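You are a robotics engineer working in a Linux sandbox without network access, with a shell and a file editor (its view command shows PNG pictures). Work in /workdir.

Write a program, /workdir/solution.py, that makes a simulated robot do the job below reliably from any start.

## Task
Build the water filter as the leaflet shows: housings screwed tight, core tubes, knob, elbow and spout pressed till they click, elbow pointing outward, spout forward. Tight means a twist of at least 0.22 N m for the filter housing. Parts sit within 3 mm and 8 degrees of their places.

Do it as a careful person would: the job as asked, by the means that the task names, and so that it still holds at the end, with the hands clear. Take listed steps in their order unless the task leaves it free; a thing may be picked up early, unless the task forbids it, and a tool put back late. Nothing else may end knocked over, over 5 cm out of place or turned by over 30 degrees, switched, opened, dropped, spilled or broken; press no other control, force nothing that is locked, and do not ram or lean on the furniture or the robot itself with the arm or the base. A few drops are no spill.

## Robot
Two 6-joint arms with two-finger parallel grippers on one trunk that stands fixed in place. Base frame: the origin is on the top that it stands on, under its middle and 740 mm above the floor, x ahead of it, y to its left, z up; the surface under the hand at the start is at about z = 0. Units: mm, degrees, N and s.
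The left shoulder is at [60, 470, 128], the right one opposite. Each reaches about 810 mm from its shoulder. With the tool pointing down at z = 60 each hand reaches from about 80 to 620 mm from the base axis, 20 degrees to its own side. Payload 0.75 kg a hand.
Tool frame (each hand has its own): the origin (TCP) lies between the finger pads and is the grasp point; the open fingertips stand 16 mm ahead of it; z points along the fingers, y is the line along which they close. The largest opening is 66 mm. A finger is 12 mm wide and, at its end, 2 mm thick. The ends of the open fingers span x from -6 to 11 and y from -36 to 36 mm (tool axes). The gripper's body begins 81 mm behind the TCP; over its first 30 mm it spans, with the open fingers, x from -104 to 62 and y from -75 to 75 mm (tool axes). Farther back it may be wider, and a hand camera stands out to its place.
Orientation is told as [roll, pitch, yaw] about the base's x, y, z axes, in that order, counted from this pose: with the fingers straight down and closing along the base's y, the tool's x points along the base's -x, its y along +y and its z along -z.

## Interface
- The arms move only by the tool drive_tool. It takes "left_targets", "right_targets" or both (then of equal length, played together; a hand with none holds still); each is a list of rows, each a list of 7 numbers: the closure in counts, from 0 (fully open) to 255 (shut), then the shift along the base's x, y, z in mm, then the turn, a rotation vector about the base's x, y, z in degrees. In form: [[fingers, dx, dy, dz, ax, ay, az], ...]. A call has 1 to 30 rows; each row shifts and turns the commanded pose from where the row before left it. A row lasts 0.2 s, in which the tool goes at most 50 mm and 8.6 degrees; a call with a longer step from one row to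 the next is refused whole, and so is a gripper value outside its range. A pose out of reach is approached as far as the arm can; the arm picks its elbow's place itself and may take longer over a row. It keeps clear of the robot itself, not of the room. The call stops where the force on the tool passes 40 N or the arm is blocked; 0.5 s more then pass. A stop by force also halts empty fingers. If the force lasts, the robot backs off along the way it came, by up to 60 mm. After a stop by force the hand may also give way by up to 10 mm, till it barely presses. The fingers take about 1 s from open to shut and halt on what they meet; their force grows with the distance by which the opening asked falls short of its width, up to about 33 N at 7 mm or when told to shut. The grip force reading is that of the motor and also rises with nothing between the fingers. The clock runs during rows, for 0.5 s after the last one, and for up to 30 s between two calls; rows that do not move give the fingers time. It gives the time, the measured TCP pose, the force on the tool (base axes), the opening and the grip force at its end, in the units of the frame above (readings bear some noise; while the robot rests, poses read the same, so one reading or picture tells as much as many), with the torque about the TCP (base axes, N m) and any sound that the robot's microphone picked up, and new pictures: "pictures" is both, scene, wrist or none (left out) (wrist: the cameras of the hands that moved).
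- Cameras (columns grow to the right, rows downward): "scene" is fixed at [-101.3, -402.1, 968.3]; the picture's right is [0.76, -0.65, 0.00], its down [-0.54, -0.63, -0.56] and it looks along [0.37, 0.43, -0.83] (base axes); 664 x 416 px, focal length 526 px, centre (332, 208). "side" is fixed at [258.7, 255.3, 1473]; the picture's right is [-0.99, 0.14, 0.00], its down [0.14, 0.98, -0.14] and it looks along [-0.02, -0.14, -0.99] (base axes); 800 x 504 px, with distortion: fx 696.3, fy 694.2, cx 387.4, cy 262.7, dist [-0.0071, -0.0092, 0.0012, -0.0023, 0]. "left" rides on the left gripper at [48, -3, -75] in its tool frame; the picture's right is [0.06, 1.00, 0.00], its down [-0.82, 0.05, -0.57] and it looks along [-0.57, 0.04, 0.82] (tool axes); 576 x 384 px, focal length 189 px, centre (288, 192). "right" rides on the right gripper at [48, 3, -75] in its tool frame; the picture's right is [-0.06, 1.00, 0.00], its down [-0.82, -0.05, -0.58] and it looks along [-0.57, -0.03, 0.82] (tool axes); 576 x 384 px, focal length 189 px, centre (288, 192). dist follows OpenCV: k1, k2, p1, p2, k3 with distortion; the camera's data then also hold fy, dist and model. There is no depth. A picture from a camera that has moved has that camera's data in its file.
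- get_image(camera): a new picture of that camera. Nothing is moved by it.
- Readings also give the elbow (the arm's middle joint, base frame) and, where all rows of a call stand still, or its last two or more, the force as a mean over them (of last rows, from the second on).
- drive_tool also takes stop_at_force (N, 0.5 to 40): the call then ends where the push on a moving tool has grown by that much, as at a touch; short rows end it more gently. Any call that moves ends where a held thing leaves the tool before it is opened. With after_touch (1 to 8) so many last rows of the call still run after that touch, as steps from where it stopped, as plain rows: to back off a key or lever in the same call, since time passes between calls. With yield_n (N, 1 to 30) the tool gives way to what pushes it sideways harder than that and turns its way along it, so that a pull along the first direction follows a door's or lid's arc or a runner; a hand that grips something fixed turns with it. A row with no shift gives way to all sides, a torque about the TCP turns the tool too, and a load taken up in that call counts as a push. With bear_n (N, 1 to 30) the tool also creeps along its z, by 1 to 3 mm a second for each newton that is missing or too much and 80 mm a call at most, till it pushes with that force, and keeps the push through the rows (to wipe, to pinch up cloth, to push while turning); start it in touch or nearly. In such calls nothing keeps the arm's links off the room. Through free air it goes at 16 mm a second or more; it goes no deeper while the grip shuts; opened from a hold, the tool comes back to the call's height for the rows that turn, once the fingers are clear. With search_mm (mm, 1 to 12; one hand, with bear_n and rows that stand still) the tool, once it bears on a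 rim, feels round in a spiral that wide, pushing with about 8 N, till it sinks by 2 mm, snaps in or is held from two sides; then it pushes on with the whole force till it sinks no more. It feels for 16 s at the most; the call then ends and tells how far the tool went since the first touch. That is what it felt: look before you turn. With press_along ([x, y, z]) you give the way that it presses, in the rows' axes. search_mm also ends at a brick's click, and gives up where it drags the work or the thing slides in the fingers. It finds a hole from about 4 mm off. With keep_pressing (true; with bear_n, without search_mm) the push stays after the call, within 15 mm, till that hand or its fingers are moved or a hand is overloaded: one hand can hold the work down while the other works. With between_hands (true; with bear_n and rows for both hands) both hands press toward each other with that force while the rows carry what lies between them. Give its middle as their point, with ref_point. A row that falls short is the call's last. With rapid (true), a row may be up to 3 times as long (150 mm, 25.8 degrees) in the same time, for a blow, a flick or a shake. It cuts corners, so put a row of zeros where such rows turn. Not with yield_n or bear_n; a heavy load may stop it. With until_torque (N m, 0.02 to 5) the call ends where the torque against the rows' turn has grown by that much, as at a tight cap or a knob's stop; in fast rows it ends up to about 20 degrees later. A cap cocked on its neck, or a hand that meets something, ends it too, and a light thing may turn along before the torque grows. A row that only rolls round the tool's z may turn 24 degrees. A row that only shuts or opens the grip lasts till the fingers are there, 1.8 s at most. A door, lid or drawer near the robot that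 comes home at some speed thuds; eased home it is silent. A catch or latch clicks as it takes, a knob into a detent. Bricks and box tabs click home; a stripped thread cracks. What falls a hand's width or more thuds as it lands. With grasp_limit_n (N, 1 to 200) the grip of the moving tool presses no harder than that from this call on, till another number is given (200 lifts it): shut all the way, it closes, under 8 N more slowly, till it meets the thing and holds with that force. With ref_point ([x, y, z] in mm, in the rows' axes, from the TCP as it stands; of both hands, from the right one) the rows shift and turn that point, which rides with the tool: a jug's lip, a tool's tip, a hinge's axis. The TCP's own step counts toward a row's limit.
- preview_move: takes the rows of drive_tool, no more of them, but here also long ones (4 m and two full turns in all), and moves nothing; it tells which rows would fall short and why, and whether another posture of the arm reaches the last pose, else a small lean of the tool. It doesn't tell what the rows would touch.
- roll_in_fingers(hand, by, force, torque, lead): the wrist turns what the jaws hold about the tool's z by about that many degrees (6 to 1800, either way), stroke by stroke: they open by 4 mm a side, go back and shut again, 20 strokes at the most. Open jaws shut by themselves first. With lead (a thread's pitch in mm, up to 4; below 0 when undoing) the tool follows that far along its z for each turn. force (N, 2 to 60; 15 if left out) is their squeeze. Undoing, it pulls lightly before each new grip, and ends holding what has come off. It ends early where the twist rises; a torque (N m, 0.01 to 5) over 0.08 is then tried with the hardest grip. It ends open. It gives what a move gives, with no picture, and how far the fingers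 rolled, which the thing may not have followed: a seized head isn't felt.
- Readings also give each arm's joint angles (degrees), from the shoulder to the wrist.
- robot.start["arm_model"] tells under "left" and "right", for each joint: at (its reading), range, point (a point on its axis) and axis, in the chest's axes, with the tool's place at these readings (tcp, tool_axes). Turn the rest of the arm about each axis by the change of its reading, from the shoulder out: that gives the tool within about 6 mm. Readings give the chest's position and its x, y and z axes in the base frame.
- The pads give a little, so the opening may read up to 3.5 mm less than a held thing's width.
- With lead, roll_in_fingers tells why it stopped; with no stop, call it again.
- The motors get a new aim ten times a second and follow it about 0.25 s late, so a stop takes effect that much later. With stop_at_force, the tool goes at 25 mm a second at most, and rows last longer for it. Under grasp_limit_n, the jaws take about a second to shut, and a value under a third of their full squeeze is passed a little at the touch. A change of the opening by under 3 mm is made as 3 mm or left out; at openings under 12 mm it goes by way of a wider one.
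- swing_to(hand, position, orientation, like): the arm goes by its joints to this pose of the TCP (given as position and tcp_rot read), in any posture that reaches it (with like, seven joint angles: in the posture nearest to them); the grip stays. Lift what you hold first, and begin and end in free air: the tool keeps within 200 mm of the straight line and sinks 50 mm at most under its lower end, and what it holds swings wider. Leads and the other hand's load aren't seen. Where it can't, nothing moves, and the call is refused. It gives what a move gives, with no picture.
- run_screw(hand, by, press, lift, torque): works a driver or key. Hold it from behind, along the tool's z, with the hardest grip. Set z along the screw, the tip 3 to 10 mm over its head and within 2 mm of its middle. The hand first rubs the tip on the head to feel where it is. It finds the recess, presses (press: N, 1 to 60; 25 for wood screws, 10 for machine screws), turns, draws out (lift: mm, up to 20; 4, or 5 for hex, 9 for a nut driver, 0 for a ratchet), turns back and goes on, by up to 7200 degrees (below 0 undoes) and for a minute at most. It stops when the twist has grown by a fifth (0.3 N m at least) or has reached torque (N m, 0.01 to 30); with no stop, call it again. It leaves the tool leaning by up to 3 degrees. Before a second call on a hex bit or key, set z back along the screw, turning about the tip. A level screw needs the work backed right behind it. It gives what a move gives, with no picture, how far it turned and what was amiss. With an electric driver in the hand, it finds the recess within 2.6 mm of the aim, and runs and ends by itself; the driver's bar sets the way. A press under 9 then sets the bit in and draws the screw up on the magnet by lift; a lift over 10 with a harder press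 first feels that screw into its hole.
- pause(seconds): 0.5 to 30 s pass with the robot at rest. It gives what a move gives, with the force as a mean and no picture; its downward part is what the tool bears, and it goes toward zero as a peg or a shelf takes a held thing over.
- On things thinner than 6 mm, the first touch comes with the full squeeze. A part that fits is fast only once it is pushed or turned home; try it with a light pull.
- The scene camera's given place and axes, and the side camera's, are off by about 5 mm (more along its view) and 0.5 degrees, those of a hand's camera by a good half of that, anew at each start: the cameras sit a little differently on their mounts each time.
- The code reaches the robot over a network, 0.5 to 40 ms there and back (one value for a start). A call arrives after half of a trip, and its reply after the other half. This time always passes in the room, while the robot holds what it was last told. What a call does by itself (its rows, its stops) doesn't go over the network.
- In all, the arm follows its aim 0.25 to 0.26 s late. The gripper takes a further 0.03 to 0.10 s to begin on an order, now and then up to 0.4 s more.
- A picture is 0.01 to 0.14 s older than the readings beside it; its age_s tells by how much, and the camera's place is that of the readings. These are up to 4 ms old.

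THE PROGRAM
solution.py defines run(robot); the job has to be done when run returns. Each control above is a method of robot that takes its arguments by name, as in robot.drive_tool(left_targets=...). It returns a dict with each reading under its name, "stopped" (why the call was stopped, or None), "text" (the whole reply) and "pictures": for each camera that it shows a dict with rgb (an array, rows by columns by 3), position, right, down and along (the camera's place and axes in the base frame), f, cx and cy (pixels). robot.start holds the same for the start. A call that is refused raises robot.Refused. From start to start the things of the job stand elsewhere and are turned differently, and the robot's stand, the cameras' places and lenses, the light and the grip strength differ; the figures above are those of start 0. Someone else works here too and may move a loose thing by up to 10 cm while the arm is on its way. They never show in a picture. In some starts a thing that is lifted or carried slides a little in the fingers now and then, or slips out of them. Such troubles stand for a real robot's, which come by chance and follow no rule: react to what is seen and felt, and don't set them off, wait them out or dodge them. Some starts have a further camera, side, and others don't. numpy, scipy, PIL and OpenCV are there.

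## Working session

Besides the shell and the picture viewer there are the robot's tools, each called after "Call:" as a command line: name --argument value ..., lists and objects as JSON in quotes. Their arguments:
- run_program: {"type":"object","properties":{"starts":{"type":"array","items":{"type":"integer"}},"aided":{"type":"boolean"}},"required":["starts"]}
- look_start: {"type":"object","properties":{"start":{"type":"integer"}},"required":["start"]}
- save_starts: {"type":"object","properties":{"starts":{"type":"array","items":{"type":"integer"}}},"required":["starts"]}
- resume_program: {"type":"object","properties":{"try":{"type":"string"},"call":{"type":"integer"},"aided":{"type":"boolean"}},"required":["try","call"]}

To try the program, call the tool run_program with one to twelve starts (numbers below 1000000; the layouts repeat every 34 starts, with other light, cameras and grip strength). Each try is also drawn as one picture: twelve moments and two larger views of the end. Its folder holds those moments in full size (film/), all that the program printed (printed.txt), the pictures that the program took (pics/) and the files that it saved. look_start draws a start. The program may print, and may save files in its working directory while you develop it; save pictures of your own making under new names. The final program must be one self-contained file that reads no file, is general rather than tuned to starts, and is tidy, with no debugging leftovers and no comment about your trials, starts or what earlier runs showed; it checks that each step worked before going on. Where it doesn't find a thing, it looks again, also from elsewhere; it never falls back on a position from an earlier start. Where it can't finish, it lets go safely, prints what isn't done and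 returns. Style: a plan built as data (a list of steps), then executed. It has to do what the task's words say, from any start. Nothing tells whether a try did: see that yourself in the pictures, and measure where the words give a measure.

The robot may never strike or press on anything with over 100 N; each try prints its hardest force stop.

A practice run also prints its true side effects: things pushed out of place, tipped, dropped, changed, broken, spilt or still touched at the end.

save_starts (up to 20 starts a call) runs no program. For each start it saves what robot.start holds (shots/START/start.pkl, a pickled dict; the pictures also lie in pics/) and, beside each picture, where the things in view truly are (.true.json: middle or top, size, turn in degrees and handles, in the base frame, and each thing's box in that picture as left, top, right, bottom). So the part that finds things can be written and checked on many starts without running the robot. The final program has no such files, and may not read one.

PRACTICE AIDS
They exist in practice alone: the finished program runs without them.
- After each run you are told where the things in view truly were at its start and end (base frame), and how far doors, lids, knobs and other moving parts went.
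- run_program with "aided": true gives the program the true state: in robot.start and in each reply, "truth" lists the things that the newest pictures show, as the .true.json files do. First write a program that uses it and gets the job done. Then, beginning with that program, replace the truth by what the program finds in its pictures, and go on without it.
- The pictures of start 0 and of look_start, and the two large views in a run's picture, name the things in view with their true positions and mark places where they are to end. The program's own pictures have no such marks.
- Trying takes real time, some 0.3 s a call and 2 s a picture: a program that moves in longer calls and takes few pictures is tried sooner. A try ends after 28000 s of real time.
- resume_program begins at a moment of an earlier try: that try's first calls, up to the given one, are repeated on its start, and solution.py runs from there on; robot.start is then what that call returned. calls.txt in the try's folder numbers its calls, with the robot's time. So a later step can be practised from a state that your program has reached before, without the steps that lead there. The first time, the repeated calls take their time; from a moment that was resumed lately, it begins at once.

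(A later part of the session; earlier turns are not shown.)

View /workdir/v/a.png

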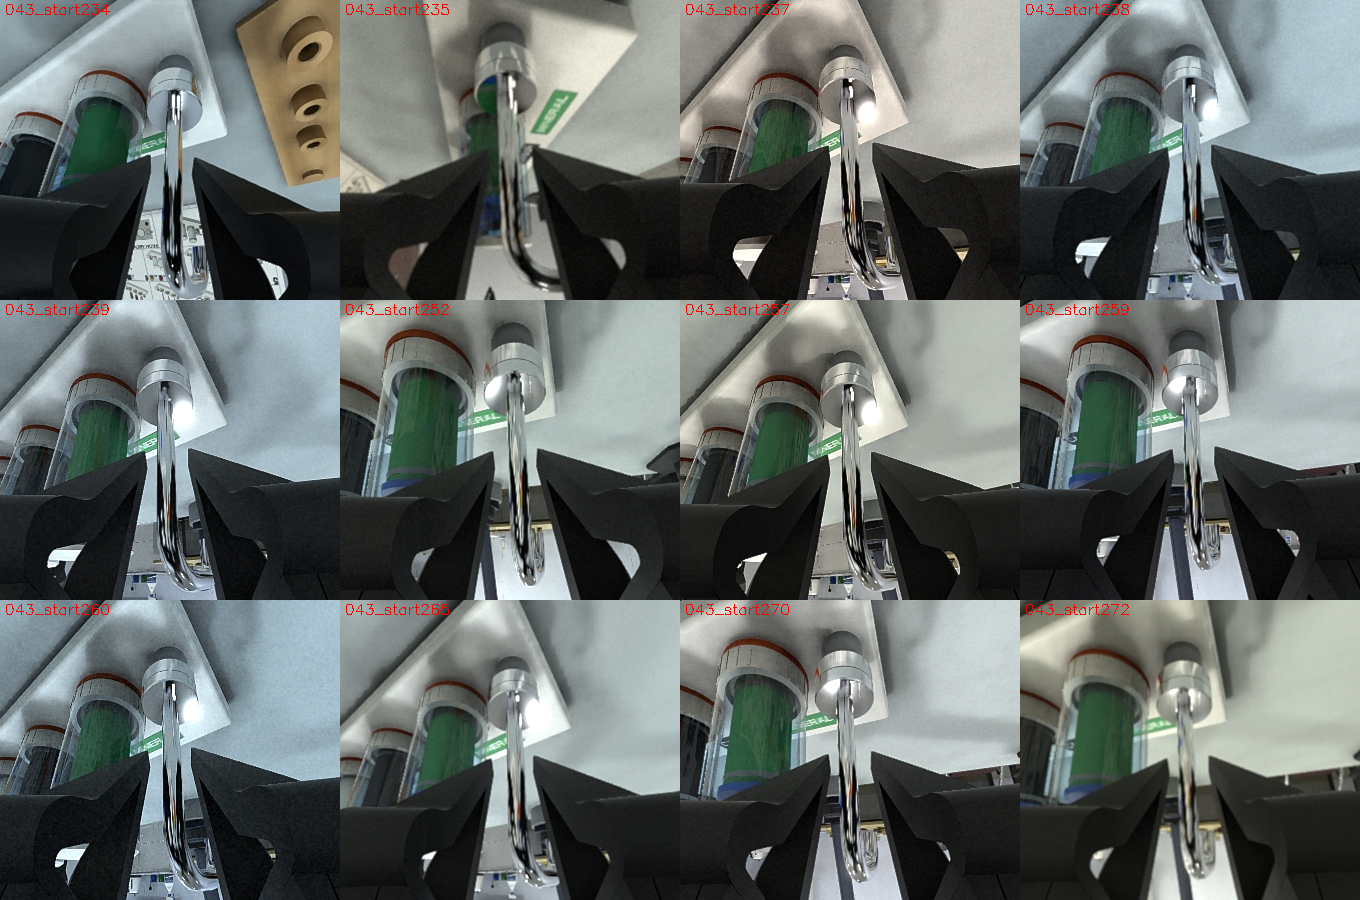

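View /workdir/v/b.png

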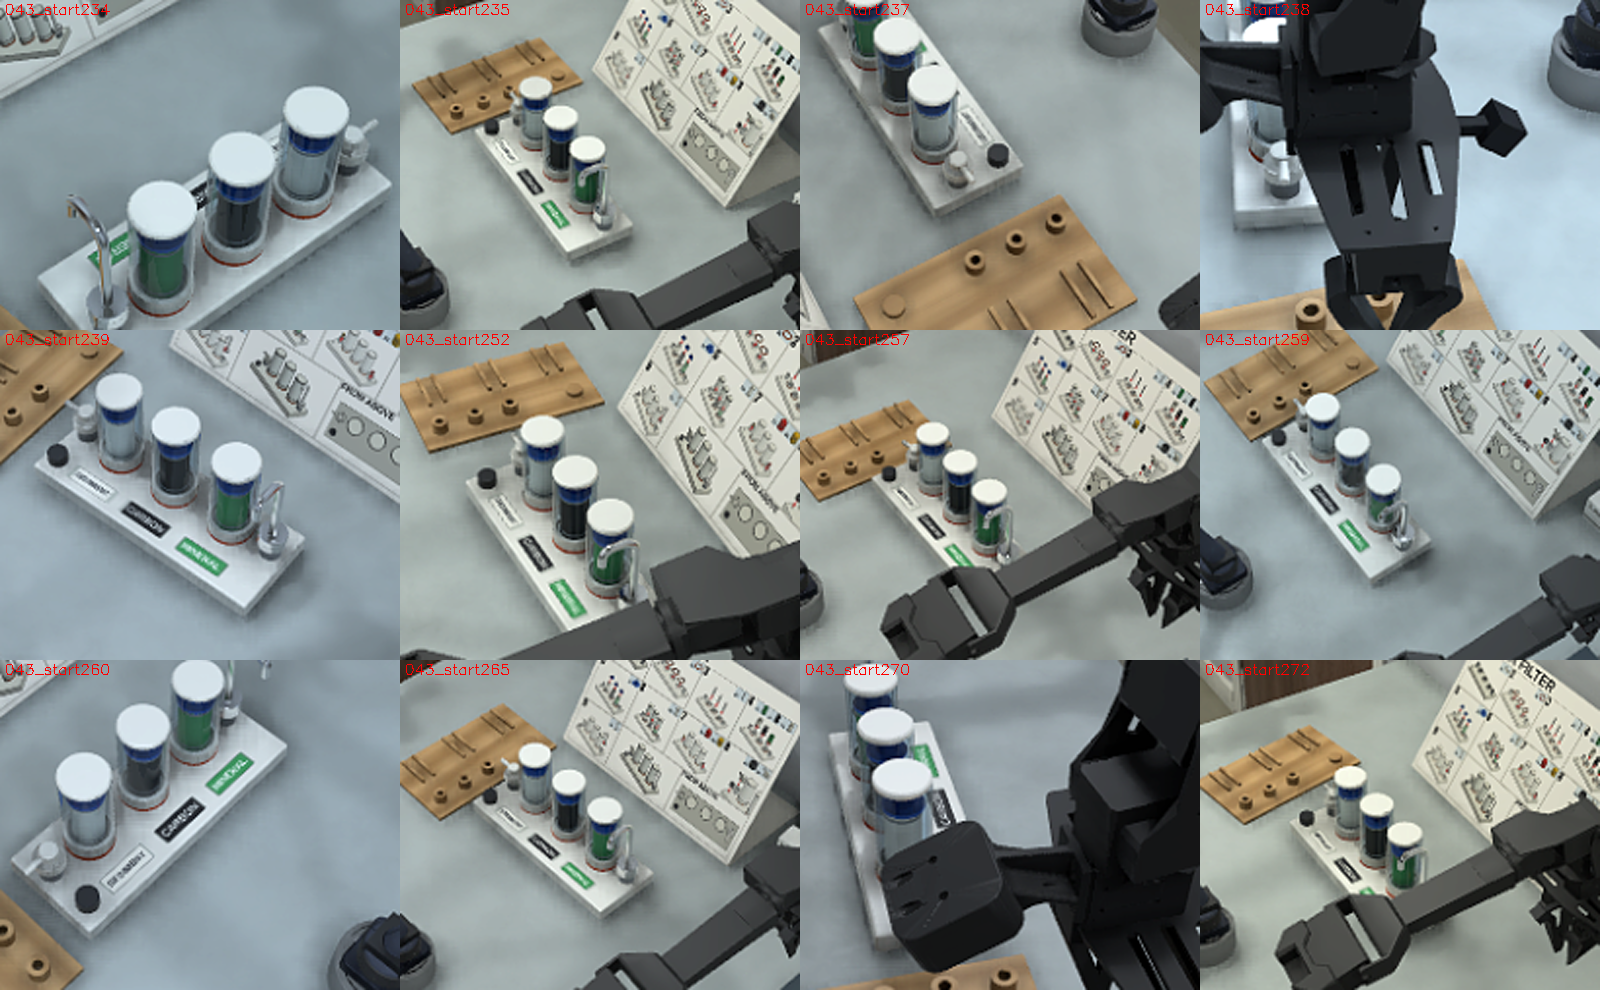

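```bash
cd /workdir && for s in 237 259 272 265 234; do echo $s $(ls runs/043_start$s/pics | grep "scene.png" | tr '\n' ' ') last $(ls runs/043_start$s/pics | grep png | sort -n | tail -1); done; grep -v "drive_tool$\|swing_to$\|get_image$\|preview_move$" runs/043_start265/calls.txt | head; python - <<'E'
import cv2,glob,os,numpy as np
rows=[]
for s in (237,259,272):
    P=sorted(glob.glob(f'runs/043_start{s}/pics/*.png'),key=lambda f:int(os.path.basename(f).split('_')[0]))
    k=[i for i,f in enumerate(P) if 'scene' in f][2]
    sel=P[max(k-22,0):k+2]
    t=[]
    for f in sel:
        im=cv2.resize(cv2.imread(f),(225,150),interpolation=cv2.INTER_AREA).astype(float); im=np.clip(im*(225/np.percentile(im,98)),0,255).astype('uint8')
        cv2.putText(im,f'{s} '+os.path.basename(f)[:-4],(4,144),0,.45,(0,255,255),1); t.append(im)
    while len(t)<24: t.append(t[0]*0)
    rows+=[np.hstack(t[i:i+8]) for i in (0,8,16)]
cv2.imwrite('v/a.png',np.vstack(rows))
E
```

```text
237 000_scene.png 003_scene.png 724_scene.png last 787_right.png
259 000_scene.png 003_scene.png 690_scene.png last 762_right.png
272 000_scene.png 003_scene.png 748_scene.png 779_scene.png last 832_right.png
265 000_scene.png 003_scene.png last 835_right.png
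234 000_scene.png 003_scene.png last 835_left.png
```

View /workdir/v/a.png

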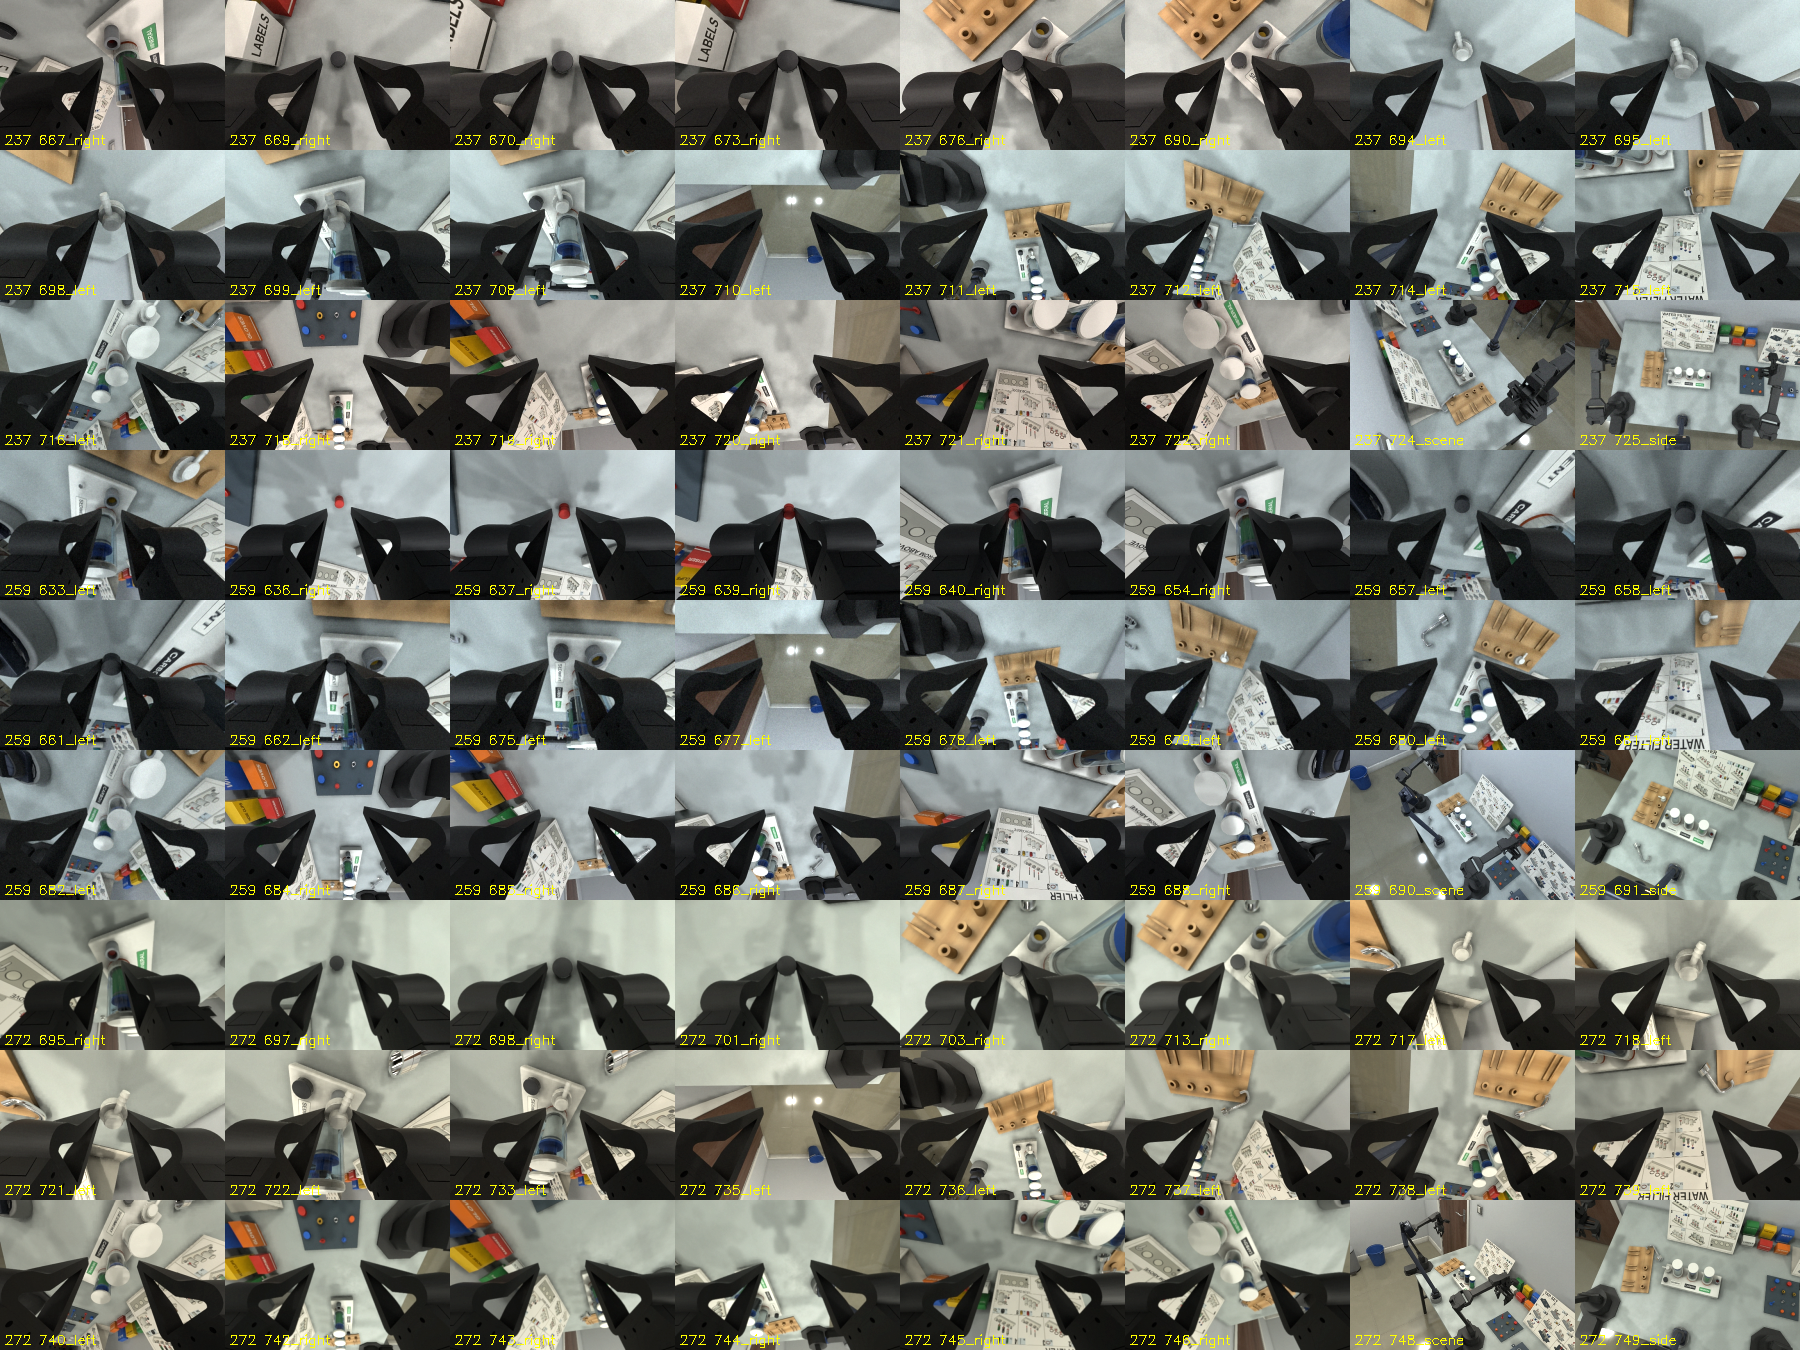

